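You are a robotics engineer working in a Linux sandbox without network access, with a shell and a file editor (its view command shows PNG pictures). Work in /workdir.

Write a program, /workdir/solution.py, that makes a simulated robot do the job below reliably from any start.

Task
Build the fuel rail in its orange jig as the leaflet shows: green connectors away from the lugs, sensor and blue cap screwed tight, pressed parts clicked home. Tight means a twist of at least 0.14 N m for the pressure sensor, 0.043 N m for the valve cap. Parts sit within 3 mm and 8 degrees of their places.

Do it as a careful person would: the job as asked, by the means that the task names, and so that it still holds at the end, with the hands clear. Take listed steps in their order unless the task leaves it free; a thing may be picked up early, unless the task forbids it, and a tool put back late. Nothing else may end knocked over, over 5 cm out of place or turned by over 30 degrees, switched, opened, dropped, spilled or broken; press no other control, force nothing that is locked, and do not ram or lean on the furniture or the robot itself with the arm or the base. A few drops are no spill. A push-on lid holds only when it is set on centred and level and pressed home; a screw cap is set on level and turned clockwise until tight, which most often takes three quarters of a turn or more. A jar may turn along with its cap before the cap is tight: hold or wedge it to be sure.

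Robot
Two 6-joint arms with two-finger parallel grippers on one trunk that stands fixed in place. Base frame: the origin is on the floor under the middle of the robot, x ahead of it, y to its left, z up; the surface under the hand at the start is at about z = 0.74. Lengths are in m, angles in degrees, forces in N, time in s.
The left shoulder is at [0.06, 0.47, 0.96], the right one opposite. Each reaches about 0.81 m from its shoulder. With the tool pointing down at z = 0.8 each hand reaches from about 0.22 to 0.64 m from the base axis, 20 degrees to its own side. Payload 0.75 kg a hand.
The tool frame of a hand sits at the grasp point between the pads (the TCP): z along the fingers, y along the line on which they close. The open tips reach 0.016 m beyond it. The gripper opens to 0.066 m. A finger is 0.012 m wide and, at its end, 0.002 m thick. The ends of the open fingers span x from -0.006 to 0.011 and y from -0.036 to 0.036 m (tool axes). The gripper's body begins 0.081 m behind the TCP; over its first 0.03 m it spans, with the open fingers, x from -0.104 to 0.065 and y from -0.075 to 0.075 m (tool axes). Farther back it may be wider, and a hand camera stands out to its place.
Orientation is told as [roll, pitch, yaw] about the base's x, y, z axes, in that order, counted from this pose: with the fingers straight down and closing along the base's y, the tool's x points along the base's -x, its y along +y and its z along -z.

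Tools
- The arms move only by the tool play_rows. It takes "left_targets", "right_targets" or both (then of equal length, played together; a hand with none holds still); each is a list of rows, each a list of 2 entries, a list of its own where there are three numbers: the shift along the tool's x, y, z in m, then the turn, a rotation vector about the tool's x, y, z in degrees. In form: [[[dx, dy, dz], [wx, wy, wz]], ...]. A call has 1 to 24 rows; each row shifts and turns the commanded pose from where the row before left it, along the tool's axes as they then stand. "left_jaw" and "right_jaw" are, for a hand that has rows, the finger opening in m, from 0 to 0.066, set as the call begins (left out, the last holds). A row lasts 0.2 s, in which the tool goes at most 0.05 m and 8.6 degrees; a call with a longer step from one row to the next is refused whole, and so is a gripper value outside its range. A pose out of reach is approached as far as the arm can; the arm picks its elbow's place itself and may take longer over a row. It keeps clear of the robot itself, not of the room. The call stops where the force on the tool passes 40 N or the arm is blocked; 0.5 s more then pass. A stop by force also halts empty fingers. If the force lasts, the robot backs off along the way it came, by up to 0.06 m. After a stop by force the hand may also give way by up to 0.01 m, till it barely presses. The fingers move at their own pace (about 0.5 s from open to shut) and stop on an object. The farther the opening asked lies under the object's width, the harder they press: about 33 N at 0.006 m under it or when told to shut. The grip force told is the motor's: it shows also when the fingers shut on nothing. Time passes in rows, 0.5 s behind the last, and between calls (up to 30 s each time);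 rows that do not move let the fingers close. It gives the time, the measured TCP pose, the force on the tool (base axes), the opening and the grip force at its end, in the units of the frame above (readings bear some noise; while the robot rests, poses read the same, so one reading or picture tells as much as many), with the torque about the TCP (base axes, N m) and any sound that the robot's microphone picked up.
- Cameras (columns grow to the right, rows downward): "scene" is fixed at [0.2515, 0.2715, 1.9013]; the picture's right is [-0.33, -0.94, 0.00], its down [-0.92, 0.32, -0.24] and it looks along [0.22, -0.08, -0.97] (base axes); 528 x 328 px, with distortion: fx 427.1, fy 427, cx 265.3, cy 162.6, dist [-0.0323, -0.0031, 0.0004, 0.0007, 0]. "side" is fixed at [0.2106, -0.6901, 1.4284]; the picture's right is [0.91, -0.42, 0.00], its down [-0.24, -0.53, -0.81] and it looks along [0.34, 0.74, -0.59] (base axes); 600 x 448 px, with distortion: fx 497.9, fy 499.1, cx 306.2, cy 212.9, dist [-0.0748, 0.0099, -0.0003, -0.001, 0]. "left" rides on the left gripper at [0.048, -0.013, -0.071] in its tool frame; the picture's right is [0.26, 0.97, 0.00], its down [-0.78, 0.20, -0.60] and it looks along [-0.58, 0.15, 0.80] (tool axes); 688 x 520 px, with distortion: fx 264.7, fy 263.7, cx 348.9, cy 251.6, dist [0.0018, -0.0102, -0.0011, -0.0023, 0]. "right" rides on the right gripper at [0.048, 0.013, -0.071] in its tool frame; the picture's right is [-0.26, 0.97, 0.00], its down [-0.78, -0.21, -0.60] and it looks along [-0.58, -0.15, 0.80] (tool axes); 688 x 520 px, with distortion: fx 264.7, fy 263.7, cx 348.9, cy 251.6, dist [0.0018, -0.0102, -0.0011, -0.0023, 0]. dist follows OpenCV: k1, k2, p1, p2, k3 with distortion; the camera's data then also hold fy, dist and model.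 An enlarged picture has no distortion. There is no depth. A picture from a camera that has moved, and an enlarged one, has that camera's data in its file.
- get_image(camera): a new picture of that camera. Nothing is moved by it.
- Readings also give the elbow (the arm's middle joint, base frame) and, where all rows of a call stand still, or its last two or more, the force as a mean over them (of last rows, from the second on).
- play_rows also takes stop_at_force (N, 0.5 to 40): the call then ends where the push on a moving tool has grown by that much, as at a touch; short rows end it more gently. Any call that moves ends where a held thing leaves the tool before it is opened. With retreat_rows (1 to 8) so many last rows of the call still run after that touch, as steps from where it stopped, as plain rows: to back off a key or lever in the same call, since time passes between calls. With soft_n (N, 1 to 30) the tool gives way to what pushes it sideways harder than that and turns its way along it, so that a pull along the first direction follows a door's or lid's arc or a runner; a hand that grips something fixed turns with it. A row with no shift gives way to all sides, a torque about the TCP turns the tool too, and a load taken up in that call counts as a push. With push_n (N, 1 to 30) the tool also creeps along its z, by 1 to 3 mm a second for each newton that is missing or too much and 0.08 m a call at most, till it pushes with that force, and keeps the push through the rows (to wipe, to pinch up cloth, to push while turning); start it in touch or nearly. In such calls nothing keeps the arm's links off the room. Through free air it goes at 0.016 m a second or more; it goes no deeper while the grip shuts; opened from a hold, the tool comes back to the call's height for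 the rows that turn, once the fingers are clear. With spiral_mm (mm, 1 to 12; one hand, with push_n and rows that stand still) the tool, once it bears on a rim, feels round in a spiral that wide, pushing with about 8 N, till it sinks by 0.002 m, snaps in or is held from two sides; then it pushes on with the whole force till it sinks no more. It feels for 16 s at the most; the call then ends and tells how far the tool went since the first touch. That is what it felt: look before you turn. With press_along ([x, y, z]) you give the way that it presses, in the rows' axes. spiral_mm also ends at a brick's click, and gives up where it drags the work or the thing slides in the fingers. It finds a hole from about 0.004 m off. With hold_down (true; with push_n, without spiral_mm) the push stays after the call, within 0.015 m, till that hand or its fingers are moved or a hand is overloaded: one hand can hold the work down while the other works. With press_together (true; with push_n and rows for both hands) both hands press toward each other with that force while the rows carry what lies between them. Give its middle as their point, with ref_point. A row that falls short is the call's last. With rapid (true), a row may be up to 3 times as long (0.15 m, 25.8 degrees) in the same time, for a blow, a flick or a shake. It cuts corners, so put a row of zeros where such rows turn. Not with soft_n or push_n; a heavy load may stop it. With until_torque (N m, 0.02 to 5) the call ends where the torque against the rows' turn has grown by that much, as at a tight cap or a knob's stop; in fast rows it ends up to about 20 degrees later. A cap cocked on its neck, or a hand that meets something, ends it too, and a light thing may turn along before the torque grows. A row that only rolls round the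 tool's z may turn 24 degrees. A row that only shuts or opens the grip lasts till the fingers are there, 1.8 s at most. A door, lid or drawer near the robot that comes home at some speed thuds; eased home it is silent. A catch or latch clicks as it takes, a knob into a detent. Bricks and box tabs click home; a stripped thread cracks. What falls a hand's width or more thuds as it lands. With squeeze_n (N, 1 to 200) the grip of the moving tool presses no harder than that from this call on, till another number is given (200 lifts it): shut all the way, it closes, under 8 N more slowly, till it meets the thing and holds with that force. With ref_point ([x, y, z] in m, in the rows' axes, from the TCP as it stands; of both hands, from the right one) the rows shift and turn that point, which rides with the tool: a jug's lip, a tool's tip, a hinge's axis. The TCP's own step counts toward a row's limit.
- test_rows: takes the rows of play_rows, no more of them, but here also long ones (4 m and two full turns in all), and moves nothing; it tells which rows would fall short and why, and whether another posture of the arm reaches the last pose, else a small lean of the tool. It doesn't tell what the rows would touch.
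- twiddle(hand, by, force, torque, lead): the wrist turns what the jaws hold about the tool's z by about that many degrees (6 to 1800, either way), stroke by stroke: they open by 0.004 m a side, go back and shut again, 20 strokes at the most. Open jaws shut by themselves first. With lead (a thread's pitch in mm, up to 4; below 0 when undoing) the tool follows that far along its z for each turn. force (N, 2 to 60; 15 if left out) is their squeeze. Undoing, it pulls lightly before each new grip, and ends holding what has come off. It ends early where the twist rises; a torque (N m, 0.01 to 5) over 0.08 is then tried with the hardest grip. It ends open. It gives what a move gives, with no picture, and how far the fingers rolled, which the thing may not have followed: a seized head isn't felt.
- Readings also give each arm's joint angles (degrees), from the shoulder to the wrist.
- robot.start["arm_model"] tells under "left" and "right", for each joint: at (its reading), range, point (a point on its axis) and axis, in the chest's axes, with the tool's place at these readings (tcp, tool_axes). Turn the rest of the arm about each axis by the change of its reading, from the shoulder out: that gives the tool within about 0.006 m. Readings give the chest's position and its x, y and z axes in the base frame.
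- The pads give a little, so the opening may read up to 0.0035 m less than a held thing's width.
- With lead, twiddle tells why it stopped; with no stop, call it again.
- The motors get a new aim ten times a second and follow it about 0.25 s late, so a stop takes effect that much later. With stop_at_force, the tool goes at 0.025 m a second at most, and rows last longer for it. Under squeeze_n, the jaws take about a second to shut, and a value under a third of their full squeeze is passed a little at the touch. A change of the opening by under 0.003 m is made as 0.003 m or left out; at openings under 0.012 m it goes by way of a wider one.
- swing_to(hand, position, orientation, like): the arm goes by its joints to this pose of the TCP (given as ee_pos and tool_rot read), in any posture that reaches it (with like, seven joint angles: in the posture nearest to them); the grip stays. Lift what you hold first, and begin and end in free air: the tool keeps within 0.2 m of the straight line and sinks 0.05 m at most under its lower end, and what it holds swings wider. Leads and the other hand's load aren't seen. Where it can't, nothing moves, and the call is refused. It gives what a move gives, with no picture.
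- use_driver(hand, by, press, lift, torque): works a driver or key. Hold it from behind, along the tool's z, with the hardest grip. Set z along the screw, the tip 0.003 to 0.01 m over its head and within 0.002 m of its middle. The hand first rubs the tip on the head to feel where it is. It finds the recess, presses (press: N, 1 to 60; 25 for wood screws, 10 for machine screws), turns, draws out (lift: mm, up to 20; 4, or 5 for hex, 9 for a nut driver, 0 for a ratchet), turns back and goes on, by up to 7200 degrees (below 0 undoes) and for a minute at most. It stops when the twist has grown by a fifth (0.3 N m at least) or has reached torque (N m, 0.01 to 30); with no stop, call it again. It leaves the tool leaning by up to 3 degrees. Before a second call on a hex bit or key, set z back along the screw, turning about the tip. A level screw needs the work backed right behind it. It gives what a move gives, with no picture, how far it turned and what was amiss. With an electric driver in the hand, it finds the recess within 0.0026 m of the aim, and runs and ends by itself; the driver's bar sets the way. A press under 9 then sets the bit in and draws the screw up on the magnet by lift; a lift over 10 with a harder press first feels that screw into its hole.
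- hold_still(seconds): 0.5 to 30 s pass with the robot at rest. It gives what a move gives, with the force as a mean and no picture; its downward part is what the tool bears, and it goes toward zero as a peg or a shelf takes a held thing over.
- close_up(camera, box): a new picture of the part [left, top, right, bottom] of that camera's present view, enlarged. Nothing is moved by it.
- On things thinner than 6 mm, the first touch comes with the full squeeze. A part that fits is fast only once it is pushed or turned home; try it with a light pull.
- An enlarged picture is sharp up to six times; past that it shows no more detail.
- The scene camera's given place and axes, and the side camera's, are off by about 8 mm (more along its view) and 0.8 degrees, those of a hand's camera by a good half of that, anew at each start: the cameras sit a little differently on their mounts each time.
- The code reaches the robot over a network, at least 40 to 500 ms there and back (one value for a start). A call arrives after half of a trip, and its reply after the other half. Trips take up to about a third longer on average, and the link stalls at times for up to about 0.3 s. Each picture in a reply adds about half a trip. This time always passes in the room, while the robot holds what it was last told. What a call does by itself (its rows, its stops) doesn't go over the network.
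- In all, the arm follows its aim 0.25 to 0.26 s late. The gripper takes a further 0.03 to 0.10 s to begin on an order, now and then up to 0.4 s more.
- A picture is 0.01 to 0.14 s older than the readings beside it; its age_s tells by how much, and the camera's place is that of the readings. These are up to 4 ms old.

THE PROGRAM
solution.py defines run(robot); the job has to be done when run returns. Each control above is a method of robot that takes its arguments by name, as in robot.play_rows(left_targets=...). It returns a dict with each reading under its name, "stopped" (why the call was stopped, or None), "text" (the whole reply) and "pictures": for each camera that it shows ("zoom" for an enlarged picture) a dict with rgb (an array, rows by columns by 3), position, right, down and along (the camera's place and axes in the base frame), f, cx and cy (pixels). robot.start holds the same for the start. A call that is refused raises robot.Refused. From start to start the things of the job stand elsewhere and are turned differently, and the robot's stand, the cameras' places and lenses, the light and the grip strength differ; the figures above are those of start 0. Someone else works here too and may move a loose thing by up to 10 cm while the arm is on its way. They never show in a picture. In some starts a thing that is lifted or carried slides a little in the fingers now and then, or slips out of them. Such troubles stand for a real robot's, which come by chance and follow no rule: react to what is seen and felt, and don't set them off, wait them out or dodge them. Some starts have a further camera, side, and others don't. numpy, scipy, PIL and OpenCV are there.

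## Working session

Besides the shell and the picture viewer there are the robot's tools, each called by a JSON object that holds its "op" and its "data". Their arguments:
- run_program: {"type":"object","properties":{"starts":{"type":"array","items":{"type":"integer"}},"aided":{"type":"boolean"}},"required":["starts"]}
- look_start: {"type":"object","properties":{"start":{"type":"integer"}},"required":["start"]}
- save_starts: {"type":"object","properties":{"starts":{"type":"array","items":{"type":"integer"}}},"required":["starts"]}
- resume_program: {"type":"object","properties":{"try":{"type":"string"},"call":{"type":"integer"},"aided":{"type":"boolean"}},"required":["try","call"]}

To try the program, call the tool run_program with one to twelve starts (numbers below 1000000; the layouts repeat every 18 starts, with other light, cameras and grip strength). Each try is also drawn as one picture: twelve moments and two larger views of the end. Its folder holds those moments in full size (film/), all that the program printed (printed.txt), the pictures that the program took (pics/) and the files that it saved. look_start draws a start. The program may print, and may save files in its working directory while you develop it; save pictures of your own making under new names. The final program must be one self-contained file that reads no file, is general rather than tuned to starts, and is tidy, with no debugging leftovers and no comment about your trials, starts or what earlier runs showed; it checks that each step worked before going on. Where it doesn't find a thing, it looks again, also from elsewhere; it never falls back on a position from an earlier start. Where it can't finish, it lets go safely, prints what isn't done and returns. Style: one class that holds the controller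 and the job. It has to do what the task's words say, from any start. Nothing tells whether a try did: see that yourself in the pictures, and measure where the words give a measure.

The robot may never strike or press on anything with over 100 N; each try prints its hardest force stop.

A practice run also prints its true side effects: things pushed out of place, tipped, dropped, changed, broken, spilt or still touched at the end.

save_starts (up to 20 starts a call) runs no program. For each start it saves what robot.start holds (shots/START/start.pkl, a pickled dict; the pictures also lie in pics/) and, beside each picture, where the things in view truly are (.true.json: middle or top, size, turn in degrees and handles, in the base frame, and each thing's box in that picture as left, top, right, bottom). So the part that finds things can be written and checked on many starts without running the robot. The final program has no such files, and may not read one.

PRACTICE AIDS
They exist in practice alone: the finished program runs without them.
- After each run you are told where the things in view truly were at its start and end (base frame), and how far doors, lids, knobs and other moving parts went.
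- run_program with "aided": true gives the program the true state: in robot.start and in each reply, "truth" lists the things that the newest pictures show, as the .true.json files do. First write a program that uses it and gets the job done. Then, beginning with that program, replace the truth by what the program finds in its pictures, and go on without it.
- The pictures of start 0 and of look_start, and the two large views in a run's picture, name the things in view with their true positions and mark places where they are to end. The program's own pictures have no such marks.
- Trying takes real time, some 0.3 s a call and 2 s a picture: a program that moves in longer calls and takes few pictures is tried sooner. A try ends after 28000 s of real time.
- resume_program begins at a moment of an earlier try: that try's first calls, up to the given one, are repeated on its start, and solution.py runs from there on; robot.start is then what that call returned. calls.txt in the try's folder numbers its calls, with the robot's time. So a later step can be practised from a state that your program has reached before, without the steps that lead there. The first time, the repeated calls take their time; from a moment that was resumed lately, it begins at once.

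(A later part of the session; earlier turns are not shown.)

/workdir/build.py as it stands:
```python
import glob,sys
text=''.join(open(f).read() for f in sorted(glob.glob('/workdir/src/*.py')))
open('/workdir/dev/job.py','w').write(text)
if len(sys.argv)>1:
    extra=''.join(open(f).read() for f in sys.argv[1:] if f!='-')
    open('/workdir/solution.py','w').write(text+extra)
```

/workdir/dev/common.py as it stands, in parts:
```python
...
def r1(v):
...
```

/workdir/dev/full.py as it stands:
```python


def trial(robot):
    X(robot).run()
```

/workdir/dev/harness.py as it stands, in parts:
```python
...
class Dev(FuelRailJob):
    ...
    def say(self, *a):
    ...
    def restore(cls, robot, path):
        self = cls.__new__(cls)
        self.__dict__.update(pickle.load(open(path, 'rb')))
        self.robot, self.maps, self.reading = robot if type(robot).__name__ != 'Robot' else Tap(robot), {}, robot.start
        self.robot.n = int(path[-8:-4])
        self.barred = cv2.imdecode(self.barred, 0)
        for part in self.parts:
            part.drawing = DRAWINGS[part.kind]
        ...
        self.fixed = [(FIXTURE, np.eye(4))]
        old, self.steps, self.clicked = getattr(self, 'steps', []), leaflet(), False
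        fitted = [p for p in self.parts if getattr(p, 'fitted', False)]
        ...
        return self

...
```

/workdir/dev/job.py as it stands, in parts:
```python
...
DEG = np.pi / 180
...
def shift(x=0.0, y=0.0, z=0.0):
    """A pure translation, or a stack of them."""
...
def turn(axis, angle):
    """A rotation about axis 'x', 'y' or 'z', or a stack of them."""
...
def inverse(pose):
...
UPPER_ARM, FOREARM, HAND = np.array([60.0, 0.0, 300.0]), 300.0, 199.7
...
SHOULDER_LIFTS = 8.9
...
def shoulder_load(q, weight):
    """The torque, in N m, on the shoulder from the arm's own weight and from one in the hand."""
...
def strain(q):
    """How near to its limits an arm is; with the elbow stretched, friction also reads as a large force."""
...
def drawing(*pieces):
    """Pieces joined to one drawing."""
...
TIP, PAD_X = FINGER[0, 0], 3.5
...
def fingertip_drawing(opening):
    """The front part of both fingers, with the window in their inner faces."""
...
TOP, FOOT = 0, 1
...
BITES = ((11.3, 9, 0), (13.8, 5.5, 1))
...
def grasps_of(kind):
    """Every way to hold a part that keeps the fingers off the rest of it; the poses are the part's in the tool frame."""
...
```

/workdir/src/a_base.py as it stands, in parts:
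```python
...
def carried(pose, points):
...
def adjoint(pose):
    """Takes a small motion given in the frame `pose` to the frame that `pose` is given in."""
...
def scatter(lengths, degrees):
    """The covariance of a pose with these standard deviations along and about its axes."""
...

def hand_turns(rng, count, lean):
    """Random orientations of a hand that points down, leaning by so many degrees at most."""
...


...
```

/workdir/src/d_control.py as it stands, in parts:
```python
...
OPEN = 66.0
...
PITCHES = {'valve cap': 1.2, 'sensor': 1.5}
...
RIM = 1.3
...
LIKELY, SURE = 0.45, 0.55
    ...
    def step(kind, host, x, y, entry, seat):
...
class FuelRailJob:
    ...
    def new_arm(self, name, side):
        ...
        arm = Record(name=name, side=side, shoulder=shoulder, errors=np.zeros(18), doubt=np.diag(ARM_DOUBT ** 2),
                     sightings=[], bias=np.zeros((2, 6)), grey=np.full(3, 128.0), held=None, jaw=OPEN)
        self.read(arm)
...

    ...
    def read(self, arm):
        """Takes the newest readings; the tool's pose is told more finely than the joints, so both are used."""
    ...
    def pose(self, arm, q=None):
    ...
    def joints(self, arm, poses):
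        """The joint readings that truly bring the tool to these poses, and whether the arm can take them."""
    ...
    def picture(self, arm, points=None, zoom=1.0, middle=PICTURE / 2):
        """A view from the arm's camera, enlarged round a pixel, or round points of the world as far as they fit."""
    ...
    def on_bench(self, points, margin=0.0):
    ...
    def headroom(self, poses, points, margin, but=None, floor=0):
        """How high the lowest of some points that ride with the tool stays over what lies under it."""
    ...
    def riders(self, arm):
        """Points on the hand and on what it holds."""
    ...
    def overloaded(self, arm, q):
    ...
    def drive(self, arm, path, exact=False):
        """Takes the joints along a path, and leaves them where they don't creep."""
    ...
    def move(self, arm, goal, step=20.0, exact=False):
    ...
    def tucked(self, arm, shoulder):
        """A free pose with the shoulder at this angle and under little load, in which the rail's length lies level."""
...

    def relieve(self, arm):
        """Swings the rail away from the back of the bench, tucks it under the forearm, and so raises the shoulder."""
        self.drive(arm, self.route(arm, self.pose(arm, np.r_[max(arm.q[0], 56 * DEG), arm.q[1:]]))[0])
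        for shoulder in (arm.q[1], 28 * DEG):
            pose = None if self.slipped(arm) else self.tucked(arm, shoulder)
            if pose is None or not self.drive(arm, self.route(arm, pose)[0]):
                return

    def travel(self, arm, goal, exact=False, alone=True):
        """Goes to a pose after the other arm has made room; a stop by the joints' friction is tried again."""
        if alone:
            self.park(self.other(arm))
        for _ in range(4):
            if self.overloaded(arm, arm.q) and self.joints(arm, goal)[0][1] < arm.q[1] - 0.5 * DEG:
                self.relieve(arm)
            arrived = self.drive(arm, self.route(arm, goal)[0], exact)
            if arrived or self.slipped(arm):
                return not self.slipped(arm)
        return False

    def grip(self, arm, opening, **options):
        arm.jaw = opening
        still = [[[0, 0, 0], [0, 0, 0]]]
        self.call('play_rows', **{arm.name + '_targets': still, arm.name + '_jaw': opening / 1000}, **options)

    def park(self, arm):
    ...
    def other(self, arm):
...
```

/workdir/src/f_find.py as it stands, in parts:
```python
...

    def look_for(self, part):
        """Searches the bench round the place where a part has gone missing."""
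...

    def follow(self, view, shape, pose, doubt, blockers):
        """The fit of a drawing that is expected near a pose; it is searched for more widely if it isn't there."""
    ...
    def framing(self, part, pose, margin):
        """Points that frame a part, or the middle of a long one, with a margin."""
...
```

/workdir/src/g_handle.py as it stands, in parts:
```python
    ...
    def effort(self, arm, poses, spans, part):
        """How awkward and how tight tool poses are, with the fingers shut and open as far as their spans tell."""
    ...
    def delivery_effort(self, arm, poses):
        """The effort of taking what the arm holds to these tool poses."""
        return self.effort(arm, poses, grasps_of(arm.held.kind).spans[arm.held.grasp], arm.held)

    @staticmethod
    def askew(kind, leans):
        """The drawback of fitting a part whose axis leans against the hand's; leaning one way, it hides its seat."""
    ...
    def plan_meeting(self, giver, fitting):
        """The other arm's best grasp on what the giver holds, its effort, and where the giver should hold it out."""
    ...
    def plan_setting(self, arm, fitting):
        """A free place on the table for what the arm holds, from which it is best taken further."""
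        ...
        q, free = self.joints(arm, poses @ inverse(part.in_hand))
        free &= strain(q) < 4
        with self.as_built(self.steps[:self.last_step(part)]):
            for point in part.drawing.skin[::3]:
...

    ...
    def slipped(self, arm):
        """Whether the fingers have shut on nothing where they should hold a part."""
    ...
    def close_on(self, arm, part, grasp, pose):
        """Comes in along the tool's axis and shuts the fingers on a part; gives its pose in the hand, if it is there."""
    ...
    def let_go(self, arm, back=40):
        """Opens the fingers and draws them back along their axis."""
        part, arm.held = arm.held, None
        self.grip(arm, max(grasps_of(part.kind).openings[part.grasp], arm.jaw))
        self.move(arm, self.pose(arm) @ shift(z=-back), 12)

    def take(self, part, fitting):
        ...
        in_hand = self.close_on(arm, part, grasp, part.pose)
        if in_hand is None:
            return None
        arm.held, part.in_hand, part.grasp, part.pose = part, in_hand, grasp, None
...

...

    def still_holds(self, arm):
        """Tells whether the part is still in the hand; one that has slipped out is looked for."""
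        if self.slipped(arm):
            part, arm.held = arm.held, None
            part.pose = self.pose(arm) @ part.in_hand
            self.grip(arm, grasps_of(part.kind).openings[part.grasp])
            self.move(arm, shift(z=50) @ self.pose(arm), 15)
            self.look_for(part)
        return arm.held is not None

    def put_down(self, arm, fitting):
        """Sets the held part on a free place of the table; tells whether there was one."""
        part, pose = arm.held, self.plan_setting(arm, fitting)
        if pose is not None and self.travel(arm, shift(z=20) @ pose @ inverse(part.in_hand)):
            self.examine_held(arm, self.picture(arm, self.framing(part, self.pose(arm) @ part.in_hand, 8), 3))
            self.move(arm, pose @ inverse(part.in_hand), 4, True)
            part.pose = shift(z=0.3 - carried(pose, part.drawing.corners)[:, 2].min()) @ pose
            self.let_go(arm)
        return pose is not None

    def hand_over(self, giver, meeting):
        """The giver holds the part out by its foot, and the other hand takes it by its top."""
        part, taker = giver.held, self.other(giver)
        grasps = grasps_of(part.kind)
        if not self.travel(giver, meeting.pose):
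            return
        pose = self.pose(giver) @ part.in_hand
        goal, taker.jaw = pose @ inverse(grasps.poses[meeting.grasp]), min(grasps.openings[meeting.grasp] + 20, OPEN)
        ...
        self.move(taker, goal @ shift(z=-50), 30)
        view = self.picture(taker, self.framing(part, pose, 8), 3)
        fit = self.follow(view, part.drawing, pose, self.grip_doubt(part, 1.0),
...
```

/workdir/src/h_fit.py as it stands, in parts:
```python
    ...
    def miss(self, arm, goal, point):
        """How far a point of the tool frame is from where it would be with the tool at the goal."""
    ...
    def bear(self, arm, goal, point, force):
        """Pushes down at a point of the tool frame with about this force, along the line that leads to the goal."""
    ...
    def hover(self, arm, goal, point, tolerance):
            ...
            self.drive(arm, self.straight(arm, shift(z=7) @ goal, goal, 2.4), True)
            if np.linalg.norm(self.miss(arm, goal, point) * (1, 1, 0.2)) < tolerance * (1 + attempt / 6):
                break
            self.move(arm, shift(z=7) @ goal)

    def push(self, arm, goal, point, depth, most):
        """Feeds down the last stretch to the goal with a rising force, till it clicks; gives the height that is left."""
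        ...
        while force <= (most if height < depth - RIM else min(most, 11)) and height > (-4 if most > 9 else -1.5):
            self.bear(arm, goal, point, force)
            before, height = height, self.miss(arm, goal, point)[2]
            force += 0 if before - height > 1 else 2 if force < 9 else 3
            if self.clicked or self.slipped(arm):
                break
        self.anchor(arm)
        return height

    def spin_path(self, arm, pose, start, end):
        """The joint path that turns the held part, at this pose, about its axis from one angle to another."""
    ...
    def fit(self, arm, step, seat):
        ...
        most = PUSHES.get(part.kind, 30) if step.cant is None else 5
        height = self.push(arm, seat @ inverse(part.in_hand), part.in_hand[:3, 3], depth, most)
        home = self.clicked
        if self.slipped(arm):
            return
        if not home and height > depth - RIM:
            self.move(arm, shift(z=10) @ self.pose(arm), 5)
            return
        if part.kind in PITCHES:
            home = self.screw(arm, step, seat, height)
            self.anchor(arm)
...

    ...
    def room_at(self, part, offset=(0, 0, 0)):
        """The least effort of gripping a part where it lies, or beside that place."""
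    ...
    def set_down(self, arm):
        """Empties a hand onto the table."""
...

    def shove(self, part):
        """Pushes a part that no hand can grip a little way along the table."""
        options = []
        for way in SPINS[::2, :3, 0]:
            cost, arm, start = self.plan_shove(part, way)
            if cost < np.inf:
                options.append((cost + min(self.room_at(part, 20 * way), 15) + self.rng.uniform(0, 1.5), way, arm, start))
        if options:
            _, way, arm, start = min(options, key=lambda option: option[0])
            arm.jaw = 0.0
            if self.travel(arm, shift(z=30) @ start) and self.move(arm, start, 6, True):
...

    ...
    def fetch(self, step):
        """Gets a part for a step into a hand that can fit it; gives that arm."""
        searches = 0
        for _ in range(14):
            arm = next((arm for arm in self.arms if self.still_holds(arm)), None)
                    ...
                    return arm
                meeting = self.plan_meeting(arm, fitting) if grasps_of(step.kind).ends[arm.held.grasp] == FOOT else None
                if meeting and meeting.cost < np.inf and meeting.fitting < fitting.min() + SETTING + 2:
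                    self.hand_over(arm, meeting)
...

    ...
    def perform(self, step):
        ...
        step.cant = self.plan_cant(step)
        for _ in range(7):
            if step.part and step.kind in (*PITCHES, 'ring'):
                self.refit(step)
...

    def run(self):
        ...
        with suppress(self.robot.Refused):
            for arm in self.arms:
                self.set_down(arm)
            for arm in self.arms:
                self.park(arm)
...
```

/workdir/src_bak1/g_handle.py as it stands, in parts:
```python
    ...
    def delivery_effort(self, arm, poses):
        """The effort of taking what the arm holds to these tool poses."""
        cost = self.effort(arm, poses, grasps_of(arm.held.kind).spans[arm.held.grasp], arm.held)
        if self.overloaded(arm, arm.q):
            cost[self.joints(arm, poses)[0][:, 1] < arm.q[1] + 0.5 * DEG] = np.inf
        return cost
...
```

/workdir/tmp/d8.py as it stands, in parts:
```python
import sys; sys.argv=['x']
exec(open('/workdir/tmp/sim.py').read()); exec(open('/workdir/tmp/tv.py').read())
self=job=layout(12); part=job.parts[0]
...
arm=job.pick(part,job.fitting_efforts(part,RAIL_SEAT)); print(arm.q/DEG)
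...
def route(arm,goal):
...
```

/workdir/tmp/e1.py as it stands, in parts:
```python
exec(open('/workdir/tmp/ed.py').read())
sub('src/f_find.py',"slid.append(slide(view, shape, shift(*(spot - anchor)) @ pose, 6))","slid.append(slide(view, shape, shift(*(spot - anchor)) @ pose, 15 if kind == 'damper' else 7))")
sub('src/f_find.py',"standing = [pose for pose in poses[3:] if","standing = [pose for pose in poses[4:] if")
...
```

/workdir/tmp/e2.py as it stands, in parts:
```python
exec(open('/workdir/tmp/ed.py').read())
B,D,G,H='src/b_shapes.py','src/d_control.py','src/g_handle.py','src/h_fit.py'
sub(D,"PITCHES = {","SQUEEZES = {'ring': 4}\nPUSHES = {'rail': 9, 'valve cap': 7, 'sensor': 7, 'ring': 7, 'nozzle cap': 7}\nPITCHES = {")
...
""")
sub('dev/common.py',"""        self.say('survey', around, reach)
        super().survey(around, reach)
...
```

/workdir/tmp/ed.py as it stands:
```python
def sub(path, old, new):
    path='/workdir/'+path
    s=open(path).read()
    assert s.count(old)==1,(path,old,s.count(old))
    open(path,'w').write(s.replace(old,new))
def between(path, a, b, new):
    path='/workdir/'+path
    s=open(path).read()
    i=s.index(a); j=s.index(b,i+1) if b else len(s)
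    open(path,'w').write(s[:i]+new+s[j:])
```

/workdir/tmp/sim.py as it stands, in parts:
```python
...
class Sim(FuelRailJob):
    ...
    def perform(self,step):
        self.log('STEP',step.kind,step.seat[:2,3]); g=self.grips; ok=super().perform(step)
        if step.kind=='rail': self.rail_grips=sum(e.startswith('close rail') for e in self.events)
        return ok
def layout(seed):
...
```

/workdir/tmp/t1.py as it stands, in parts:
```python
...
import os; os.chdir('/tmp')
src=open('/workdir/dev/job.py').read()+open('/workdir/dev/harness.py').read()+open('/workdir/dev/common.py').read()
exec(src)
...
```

```bash
cd /workdir; cat > tmp/e3.py <<'E'
exec(open('/workdir/tmp/ed.py').read())
D='src/d_control.py'
between(D,"        low, high = np.array([[-20","    def relieve(",'''        waist, elbow, yaw, roll = self.rng.uniform((20, 50, -180, -58), (80, 115, 180, 58), (30000, 4)).T * DEG
        wrists = self.pose(arm, np.c_[waist, np.full(30000, shoulder), elbow, np.zeros((30000, 3))]) @ shift(z=-HAND)
        poses = turn('z', yaw) @ turn('x', roll) @ inverse(arm.held.in_hand)
        poses[:, :3, 3] = wrists[:, :3, 3] + HAND * poses[:, :3, 2]
        q, usable = self.joints(arm, poses)
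        loads = shoulder_load(q, arm.held.weight) - SHOULDER_LIFTS
        usable &= (loads < 0) & (poses[:, 2, 3] > 40) & (poses[:, 2, 3] < 180)
        for end in (-190, 190):
            usable &= self.on_bench((poses @ arm.held.in_hand @ shift(x=end))[:, :3, 3], -20)
        costs = 3 * np.maximum(loads + 0.7, 0) + abs(roll) + abs(q - arm.q) @ (1, 0, 0, 0.3, 0, 0.5) + strain(q) / 2
        poses, costs = poses[usable][:3000], costs[usable][:3000]
        room = self.headroom(poses, self.riders(arm)[::2], 20)
        costs = np.where(room > 12, costs + abs(room - 35) / 60, np.inf)
        return next((poses[k] for k in np.argsort(costs)[:30] if costs[k] < np.inf and self.route(arm, poses[k])[1] < 8), None)

''')
E
python3 tmp/e3.py; python3 build.py; python3 tmp/d8.py; cat > tmp/d9.py <<'E'
import sys; A=sys.argv[1:]; sys.argv=['x']
exec(open('/workdir/tmp/sim.py').read())
for S in map(int,A):
    job=layout(S); t=time.process_time(); ok=job.perform(job.steps[0])
    print(S,ok,'%.0fs'%(time.process_time()-t),job.warn[:3]); 
    for e in job.events:
        if e.startswith(('tuck','close rail','push','SHOVE')): print('    ',e.replace('array',''))
E
(python3 tmp/d9.py 0 1 2 3 4 5 6 7 8 > tmp/s1.txt &  python3 tmp/d9.py 9 10 11 12 13 14 15 16 17 > tmp/s9.txt; wait); cat tmp/s1.txt tmp/s9.txt
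```

```text
[ 43.75  59.79  47.71 -16.71  36.19  17.5 ]
[ 56.    59.79  47.71 -16.71  36.19  17.5 ] [[   0.6   -0.7   -0.4 -165.5]
 [  -0.6   -0.7    0.4   35.7]
 [  -0.6   -0.    -0.8   65.9]
 [   0.     0.     0.     1. ]]
[175.1 -47.2  79.8] [ 52.  60.  69. -51. 112. 127.] 114
[326.1 -10.7  83. ] [ 28.  60.  70. -48. 115. 129.] 267
[374.   -5.8  92.9] [ 21.  60.  70. -50. 117. 128.] 266
[148.6 -79.8  88.8] [ 49.  60.  60. -31. 120. 142.] 123
[301.2  14.5 115.8] [ 34.  60.  71. -65. 117. 117.] 255
[324.6   9.7  70.6] [ 25.  60.  64. -42. 111. 133.] 273
[338.2   3.4 111.2] [ 26.  60.  67. -53. 120. 123.] 266
[368.7  24.5 107.6] [ 25.  60.  70. -63. 114. 119.] 261
[160.7 -80.4  79.7] [ 42.  60.  59. -18. 120. 155.] 166
[178.4 -72.8  82.4] [ 38.  60.  60. -16. 121. 157.] 183
[285.7 -25.1  72.3] [ 23.  60.  62. -22. 118. 151.] 288
[304.4  11.9  89.2] [ 29.  60.  64. -47. 114. 128.] 269
[271.9 -11.4 103.8] [ 31.  60.  60. -39. 122. 134.] 272
[  53.6 -151.2   85.3] [  39.   60.   66.   34.  114. -164.] 11
[346.9  11.8 117.7] [ 23.  60.  62. -50. 122. 124.] 269
[266.3 -27.9  81.1] [ 23.  60.  59. -14. 121. 159.] 300
[  57.8 -130.4   96.8] [  36.   60.   63.   36.  115. -162.] 10
[  60.  -133.5   57.6] [  40.   60.   63.   23.  108. -164.] 11
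[ 106.5 -100.    86.4] [  30.   60.   64.   29.  116. -166.] 2
[array([-569.6, -403.4,  220.2]), array([ 378.5, -387.2,  220.7])]
0 True 14s ['limit relieve [ 50.  61.  46. -67. 128. 106.]']
     close rail left [ 21.8 132.7  -0.2] w 22 end 0 lean 45
     tuck from [ 56.  61.  50. -33.  29.  41.] to (([ 49.,  61.,  79., -52., 119., 137.]), 'load 8.13 roll 47', ([-207.3, -119.9,   89.2]))
     tuck from [ 49.  61.  79. -52. 119. 137.] to (([ 46.,  28., 108., -42.,  73., 137.]), 'load 6.71 roll 0', ([-219.7, -116.1,  100.1]))
     push left [ 48.  39.  95. -78.  22.  97.]
1 True 5s []
     close rail right [-0.3 91.7 -0.1] w 22 end 0 lean 35
     tuck from [56. 54. 60. -0. 33. -3.] to (([ 46.,  53.,  80., -41., 103., 129.]), 'load 8.16 roll 35', ([ 202.8, -106.6,   65. ]))
     tuck from [ 46.  53.  80. -41. 103. 129.] to (([ 44.,  28., 105., -30.,  73., 139.]), 'load 6.80 roll 0', ([ 196.3, -133.6,   89.5]))
     push right [ 42.  39.  91. -23.  19.  28.]
2 True 13s []
     close rail right [  79.7 -119.1    0.2] w 22 end 0 lean -10
     push right [  49.   49.   63.   -5.   60. -126.]
3 True 6s []
     close rail right [-52.2 131.1   0.2] w 22 end 0 lean 30
     tuck from [ 56.  54.  56.   8.  41. -11.] to (([ 55.,  54.,  84., -50., 106., 112.]), 'load 8.00 roll 56', ([113.4, -73.9,  81.3]))
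     tuck from [ 55.  54.  84. -50. 106. 112.] to (([ 57.,  28., 104., -40.,  60., 112.]), 'load 7.20 roll 7', ([ 35.9, -82.3,  92.6]))
     push right [ 36.  30. 106.  20.  17. -24.]
4 True 3s []
     close rail right [ -0.1 120.    0.3] w 22 end 0 lean 20
     tuck from [56. 50. 62. -2. 47.  4.] to (([ 59.,  50.,  84., -46.,  92., 123.]), 'load 8.15 roll 45', ([ 69.4, -74. ,  68.3]))
     tuck from [ 59.  50.  84. -46.  92. 123.] to (([ 57.,  28.,  99., -30.,  61., 112.]), 'load 7.38 roll 8', ([ 19.9, -92.3,  99.7]))
     push right [41. 32. 99. -7. 30. 18.]
5 True 14s ['shove ring']
     SHOVE ring [62.3 68.5  0. ]
     close rail left [-44.6 141.8  -0.3] w 22 end 0 lean 45
     tuck from [ 56.  55.  62. -36.  24.  45.] to (([ 48.,  55.,  78., -43., 111., 140.]), 'load 8.21 roll 31', ([-195.3, -115.2,   87.1]))
     tuck from [ 48.  55.  78. -43. 111. 140.] to (([ 53.,  28., 107., -44.,  74., 136.]), 'load 6.75 roll 2', ([-180.7, -128.6,  109. ]))
     push left [ 48.  39.  95. -78.  23.  98.]
6 True 7s []
     close rail right [ 72.4 126.    0.2] w 22 end 0 lean 15
     tuck from [56. 48. 65. -0. 52. -3.] to (([ 55.,  48.,  83., -44.,  94., 117.]), 'load 8.19 roll 46', ([ 87. , -59.5,  80.5]))
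     tuck from [ 55.  48.  83. -44.  94. 117.] to (([ 45.,  28.,  97., -21.,  64., 114.]), 'load 7.41 roll 6', ([ 75.1, -56.4,  95.9]))
     push right [40. 34. 93. -4. 39. 12.]
7 True 3s ['limit relieve [ 50.  52.  44. -53. 128. 100.]']
     close rail right [ 31.8 109.3   0.1] w 22 end 0 lean 30
     tuck from [56. 52. 61. -6. 38.  8.] to (([ 50.,  52.,  76., -40., 108., 126.]), 'load 8.32 roll 40', ([216.4, -64.7,  95.1]))
     tuck from [ 50.  52.  76. -40. 108. 126.] to (([ 54.,  28.,  98., -34.,  55., 105.]), 'load 7.60 roll 4', ([115. , -57.7, 101.1]))
     push right [ 51.  40.  86. -23.  28.  36.]
8 True 13s []
     close rail left [  0.  120.1  -0.1] w 22 end 0 lean 40
     tuck from [ 56.  55.  59. -15.  29.  27.] to (([ 52.,  55.,  73., -46., 111., 130.]), 'load 8.48 roll 35', ([-198.1,  -58.8,   93.7]))
     tuck from [ 52.  55.  73. -46. 111. 130.] to (([ 57.,  28., 103., -46.,  56., 121.]), 'load 7.38 roll 4', ([-114.7,  -70.2,   99.6]))
     push left [ 51.  38.  94. -52.  19.  73.]
9 True 18s []
     close rail left [ 28.  109.7  -0.3] w 22 end 0 lean 40
     tuck from [ 56.  58.  54. -20.  29.  24.] to (([ 52.,  58.,  78., -47., 113., 138.]), 'load 8.21 roll 42', ([-184.3, -123.3,   87. ]))
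     tuck from [ 52.  58.  78. -47. 113. 138.] to (([ 45.,  28., 101., -45.,  63., 121.]), 'load 7.34 roll 2', ([-174.6,  -63.1,  109. ]))
     push left [ 48.  39.  93. -60.  22.  79.]
10 True 26s []
     close rail right [-26.7 161.1   0.1] w 22 end 0 lean 40
     tuck from [ 56.  56.  57.   8.  29. -12.] to (([ 63.,  56.,  88., -69., 107., 121.]), 'load 8.06 roll 56', ([  18.5, -123. ,   99.6]))
     tuck from [ 63.  56.  88. -69. 107. 121.] to (([ 69.,  28., 104., -49.,  60., 119.]), 'load 7.29 roll 0', ([ -77.2, -179.5,  104.2]))
     close rail right [367.3 -51.4   0.3] w 22 end 0 lean 10
     push right [ 29.  39.  81.   6.  52. -35.]
11 True 3s []
     close rail left [ 24.6 133.3   0.1] w 22 end 0 lean 40
     tuck from [ 56.  60.  49. -24.  33.  30.] to (([ 61.,  59.,  80., -65., 112., 116.]), 'load 8.33 roll 57', ([-177.1,  -65.9,   99.8]))
     tuck from [ 61.  59.  80. -65. 112. 116.] to (([ 63.,  28., 107., -56.,  47., 111.]), 'load 7.37 roll 0', ([-90.8, -77.8,  89.2]))
     push left [ 53.  37.  96. -57.  15.  68.]
12 True 10s []
     close rail right [-58.1 136.2  -0.6] w 22 end 0 lean 35
     tuck from [ 56.  60.  48. -17.  36.  18.] to (([ 65.,  60.,  73., -70., 103., 117.]), 'load 8.87 roll 51', ([ 94.8, -42.9,  88.5]))
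     tuck from [ 65.  60.  73. -70. 103. 117.] to (([ 69.,  28., 103., -56.,  43., 103.]), 'load 7.71 roll 1', ([  -1.9, -101.7,   97.9]))
     push right [ 50.  33. 101. -48.  13.  56.]
13 True 12s []
     close rail right [-36.4 139.6   0.1] w 22 end 0 lean 35
     tuck from [56. 51. 64.  7. 31. -3.] to (([ 56.,  51.,  86., -56., 104., 109.]), 'load 8.01 roll 54', ([ 90.9, -57.8, 107.9]))
     tuck from [ 56.  51.  86. -56. 104. 109.] to (([ 54.,  28., 103., -42.,  43., 100.]), 'load 7.62 roll 2', ([-18.6, -51.4,  92.1]))
     close rail right [ 329.9 -112.9    0.3] w 22 end 0 lean 0
     push right [  37.   41.   77.    3.   63. -125.]
14 True 13s ['shove injector']
     SHOVE injector [-106.4   49.7   16. ]
     close rail right [  2.5 119.9   0. ] w 22 end 0 lean 25
     tuck from [56. 53. 58. -1. 46. -4.] to (([ 54.,  53.,  84., -56., 104., 118.]), 'load 8.12 roll 54', ([  67. , -104.4,   90.3]))
     tuck from [ 54.  53.  84. -56. 104. 118.] to (([ 54.,  28.,  99., -33.,  63., 110.]), 'load 7.38 roll 3', ([ -12. , -128. ,  100.9]))
     push right [32. 33. 98. -3. 26.  0.]
15 True 8s ['limit relieve [ 45.  55.  52. -63. 126. 107.]']
     close rail left [ 51.8 148.2  -0.2] w 22 end 0 lean 35
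     tuck from [ 56.  55.  56. -16.  38.  40.] to (([ 45.,  55.,  78., -49., 114., 133.]), 'load 8.23 roll 50', ([-148.5,  -33.2,  115.9]))
     tuck from [ 45.  55.  78. -49. 114. 133.] to (([ 48.,  28., 105., -35.,  60., 125.]), 'load 7.06 roll 0', ([-81.5, -54.3,  86.4]))
     push left [ 43.  29. 109. -50.  19.  82.]
16 True 7s []
     close rail right [-11.3 139.6   0.2] w 22 end 0 lean 20
     tuck from [56. 50. 62. -2. 48. 13.] to (([ 50.,  50.,  82., -38.,  94., 133.]), 'load 8.22 roll 40', ([ 54.9, -50.7,  66.3]))
     tuck from [ 50.  50.  82. -38.  94. 133.] to (([ 47.,  28.,  95., -13.,  63., 123.]), 'load 7.54 roll 4', ([-17.2, -72.5,  99.6]))
     push right [ 36.  28. 106. -11.  28.  33.]
17 True 3s []
     close rail right [ 52.8 108.9   0.1] w 22 end 0 lean 10
     tuck from [56. 51. 58.  2. 63. -2.] to (([ 47.,  51.,  76., -33., 111., 124.]), 'load 8.23 roll 57', ([127.3, -74.4,  97.1]))
     tuck from [ 47.  51.  76. -33. 111. 124.] to (([ 44.,  28.,  97., -18.,  64., 107.]), 'load 7.40 roll 9', ([ 67.8, -61.6,  92.8]))
     push right [39. 37. 86. -1. 49. 11.]
```

```bash
cd /workdir; cat > tmp/e3.py <<'E'
exec(open('/workdir/tmp/ed.py').read())
D='src/d_control.py'
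sub(D,"held=None, jaw=OPEN)","held=None, jaw=OPEN, pinned=False)")
between(D,"    def relieve(self","    def grip(self",'''    def relieve(self, arm):
        """Swings the rail away from the back of the bench, tucks it under the forearm, and so raises the shoulder."""
        self.drive(arm, self.route(arm, self.pose(arm, np.r_[max(arm.q[0], 56 * DEG), arm.q[1:]]))[0])
        for shoulder in (arm.q[1], 28 * DEG):
            pose = None if self.slipped(arm) else self.tucked(arm, shoulder)
            if pose is None or not self.drive(arm, self.route(arm, pose)[0]):
                return

    def travel(self, arm, goal, exact=False, alone=True):
        """Goes to a pose after the other arm has made room; a stop by the joints' friction is tried again."""
        if alone:
            self.park(self.other(arm))
        for _ in range(4):
            if self.overloaded(arm, arm.q) and self.joints(arm, goal)[0][1] < arm.q[1] - 1.5 * DEG:
                self.relieve(arm)
                arm.pinned = self.overloaded(arm, arm.q)
            elif self.drive(arm, self.route(arm, goal)[0], exact):
                return not self.slipped(arm)
            if self.slipped(arm):
                break
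        return False

''')
F='src/f_find.py'
between(F,"    @staticmethod\n    def grip_doubt",None,'''    def follow_held(self, view, part, tool, adrift, blockers):
        """The fit of a held part, in a hand whose place is this uncertain; it may have swung round between the pads."""
        pads, best = shift(PAD_X, 0, BITES[0][0]), Record(merit=-1.0)
        for swing in (0, 28, -28, 56, -56):
            in_hand = pads @ turn('y', swing * DEG) @ inverse(pads) @ part.in_hand
            to_middle = adjoint(shift(*-part.drawing.middle) @ inverse(in_hand) @ pads)
            doubt = to_middle @ (scatter((0.6, 0.3, 1.0), (1.5, 4.0, 2.0)) + scatter(adrift, 0)) @ to_middle.T
            fit = self.follow(view, part.drawing, tool @ in_hand, doubt, blockers)
            fit.merit -= 0.04 * (swing != 0)
            best = max(best, fit, key=lambda option: option.merit)
            if best.merit > SURE:
                break
        return best

    def examine_held(self, arm, view):
        """Mends the pose of the part in the hand; tells whether it was seen."""
        part, tool = arm.held, view.pose @ inverse(arm.camera)
        fit = self.follow_held(view, part, tool, 0.0, [])
        if fit.merit > LIKELY:
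            part.in_hand = inverse(tool) @ fit.pose
        return fit.merit > LIKELY
''')
sub('src/a_base.py','''def hand_turns(''','''def apart(a, b, length, degrees):
    """Whether two poses of a part differ by more than so much, in place or in the direction of its axis."""
    return np.linalg.norm(a[:3, 3] - b[:3, 3]) > length or a[:3, 2] @ b[:3, 2] < np.cos(degrees * DEG)


def hand_turns(''')
G='src/g_handle.py'
sub(G,'''        return self.effort(arm, poses, grasps_of(arm.held.kind).spans[arm.held.grasp], arm.held)
''','''        cost = self.effort(arm, poses, grasps_of(arm.held.kind).spans[arm.held.grasp], arm.held)
        return np.where(arm.pinned & (self.joints(arm, poses)[0][:, 1] < arm.q[1]), np.inf, cost)
''')
sub(G,"        free &= strain(q) < 4\n","        free &= (strain(q) < 4) & (q[:, 1] > (arm.q[1] if arm.pinned else -np.pi))\n")
sub(G,"part, arm.held = arm.held, None\n        self.grip(arm, max(","part, arm.held, arm.pinned = arm.held, None, False\n        self.grip(arm, max(")
between(G,"    def still_holds(","    def hand_over(",'''    def still_holds(self, arm):
        """Tells whether the part is still in the hand; one that has slipped out is looked for."""
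        if self.slipped(arm):
            part = arm.held
            part.pose = self.pose(arm) @ part.in_hand
            self.let_go(arm)
            self.look_for(part)
        return arm.held is not None

    def put_down(self, arm, fitting):
        """Sets the held part on a free place of the table; tells whether there was one."""
        part = arm.held
        for _ in range(3):
            pose, before = self.plan_setting(arm, fitting), part.in_hand
            if pose is None or not self.travel(arm, shift(z=20) @ pose @ inverse(before)):
                return pose is not None
            seen = self.examine_held(arm, self.picture(arm, self.framing(part, self.pose(arm) @ before, 12), 3))
            if not apart(before, part.in_hand, 10, 8):
                break
        self.move(arm, pose @ inverse(part.in_hand), 4, True)
        part.pose = shift(z=0.3 - carried(pose, part.drawing.corners)[:, 2].min()) @ pose
        self.let_go(arm)
        if not seen:
            self.look_for(part)
        return True

''')
between(G,"        view = self.picture(taker, self.framing(part, pose, 8), 3)","        if in_hand is None:\n            self.move(taker",'''        view, in_hand = self.picture(taker, self.framing(part, pose, 12), 3), None
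        fit = self.follow_held(view, part, self.pose(giver), 1.0, [(fingertip_drawing(giver.opening), self.pose(giver))])
        if fit.merit > LIKELY and apart(pose, fit.pose, 10, 12):
            part.in_hand = inverse(self.pose(giver)) @ fit.pose
        elif fit.merit > LIKELY:
            in_hand = self.close_on(taker, part, meeting.grasp, fit.pose)
''')
H='src/h_fit.py'
sub(H,'''            pose = self.pose(arm) @ part.in_hand
            view = self.picture(arm, np.vstack([self.framing(part, pose, 8), self.framing(part, seat, 14)]),
                                1.0 if part.kind == 'rail' else 2.5)
            if not self.examine_held(arm, view):
                return None
''','''            before = part.in_hand
            view = self.picture(arm, np.vstack([self.framing(part, self.pose(arm) @ before, 8),
                                                self.framing(part, seat, 14)]), 1.0 if part.kind == 'rail' else 2.5)
            if self.slipped(arm):
                break
            if not self.examine_held(arm, view):
                return self.set_down(arm)
            if apart(before, part.in_hand, 10, 10):
                return None
''')
sub(H,'''        height = self.push(arm, seat @ inverse(part.in_hand), part.in_hand[:3, 3], depth, most)
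        home = self.clicked
        if self.slipped(arm):
            return
        if not home and height > depth - RIM:
            self.move(arm, shift(z=10) @ self.pose(arm), 5)
            return
        if part.kind in PITCHES:
''','''        height = self.push(arm, seat @ inverse(part.in_hand), part.in_hand[:3, 3], depth, most)
        home = self.clicked
        if self.slipped(arm):
            height = 0.0
        elif not home and height > depth - RIM:
            self.move(arm, shift(z=10) @ self.pose(arm), 5)
            return
        elif part.kind in PITCHES:
''')
sub(H,'''            self.bear(arm, goal, point, force)
            before, height = height, self.miss(arm, goal, point)[2]
            force += 0 if before - height > 1 else 2 if force < 9 else 3
            if self.clicked or self.slipped(arm):
                break
''','''            if self.clicked or self.slipped(arm):
                break
            self.bear(arm, goal, point, force)
            before, height = height, self.miss(arm, goal, point)[2]
            force += 0 if before - height > 1 else 2 if force < 9 else 3
''')
sub(H,'''            if np.linalg.norm(self.miss(arm, goal, point) * (1, 1, 0.2)) < tolerance * (1 + attempt / 6):
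''','''            miss = np.linalg.norm(self.miss(arm, goal, point) * (1, 1, 0.2))
            if miss < tolerance * (1 + attempt / 6) or self.slipped(arm):
''')
sub(H,"        searches = 0\n","        searches = meetings = 0\n")
sub(H,'''                meeting = self.plan_meeting(arm, fitting) if grasps_of(step.kind).ends[arm.held.grasp] == FOOT else None
''','''                meetings += 1
                by_foot = grasps_of(step.kind).ends[arm.held.grasp] == FOOT
                meeting = self.plan_meeting(arm, fitting) if by_foot and meetings % 4 else None
''')
sub(H,"        for _ in range(7):\n            if step.part and","        for _ in range(9):\n            if step.part and")
sub('dev/harness.py',"        old, self.steps, self.clicked =","        for arm in self.arms:\n            arm.pinned = False\n        old, self.steps, self.clicked =")
sub('dev/common.py',"    def look_for(self, part):",'''    def shove(self, part):
        self.say('SHOVE', part.kind, r1(part.pose[:3, 3]), 'room %.1f' % self.room_at(part))
        super().shove(part)
        self.say('shoved', None if part.pose is None else (r1(part.pose[:3, 3]), 'room %.1f' % self.room_at(part)))

    def relieve(self, arm):
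        super().relieve(arm)
        self.say('  relieved', (arm.q / DEG).round(1), 'load %.2f' % shoulder_load(arm.q, 4.0))

    def look_for(self, part):''')
E
python3 tmp/e3.py; python3 build.py; (python3 tmp/sim.py 9 5 > tmp/s1.txt &  python3 tmp/sim.py 16 17 > tmp/s9.txt; wait); cat tmp/s1.txt tmp/s9.txt;  python3 build.py dev/harness.py dev/common.py dev/full.py
```

```text
9 OK 118s grips 35 rail 1 asides 2 ['shove bush', "hand hits move -21 ['close injector left [  11.8 -167.3  143. ] w 15.6 end 0 lean 0']"] 
5 OK 128s grips 34 rail 1 asides 1 ['shove ring', "hand hits travel -17 ['put True [ 113.  -233.8    8.6]']", "travel hits -17 ['put True [ 113.  -233.8    8.6]'] row 27/28 at [ 117.6 -361.8  183.3] rider [-104.   13. -135.]", "hand hits close_on -27 ['close injector right [ 113.  -233.8    8.6] w 16.7 end 1 lean -100']"] 
16 OK 188s grips 38 rail 1 asides 2 ['shove injector'] 
17 OK 131s grips 37 rail 1 asides 0 [] 
```

```bash
cd /workdir && python3 build.py dev/harness.py dev/common.py dev/full.py && wc -l solution.py src/*.py && ls runs | tail -5
```

```text
  2398 solution.py
   172 src/a_base.py
   332 src/b_shapes.py
   288 src/c_vision.py
   445 src/d_control.py
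    62 src/e_setup.py
   190 src/f_find.py
   238 src/g_handle.py
   387 src/h_fit.py
  4512 total
038_start13
038_start14
038_start15
038_start16
038_start17
```

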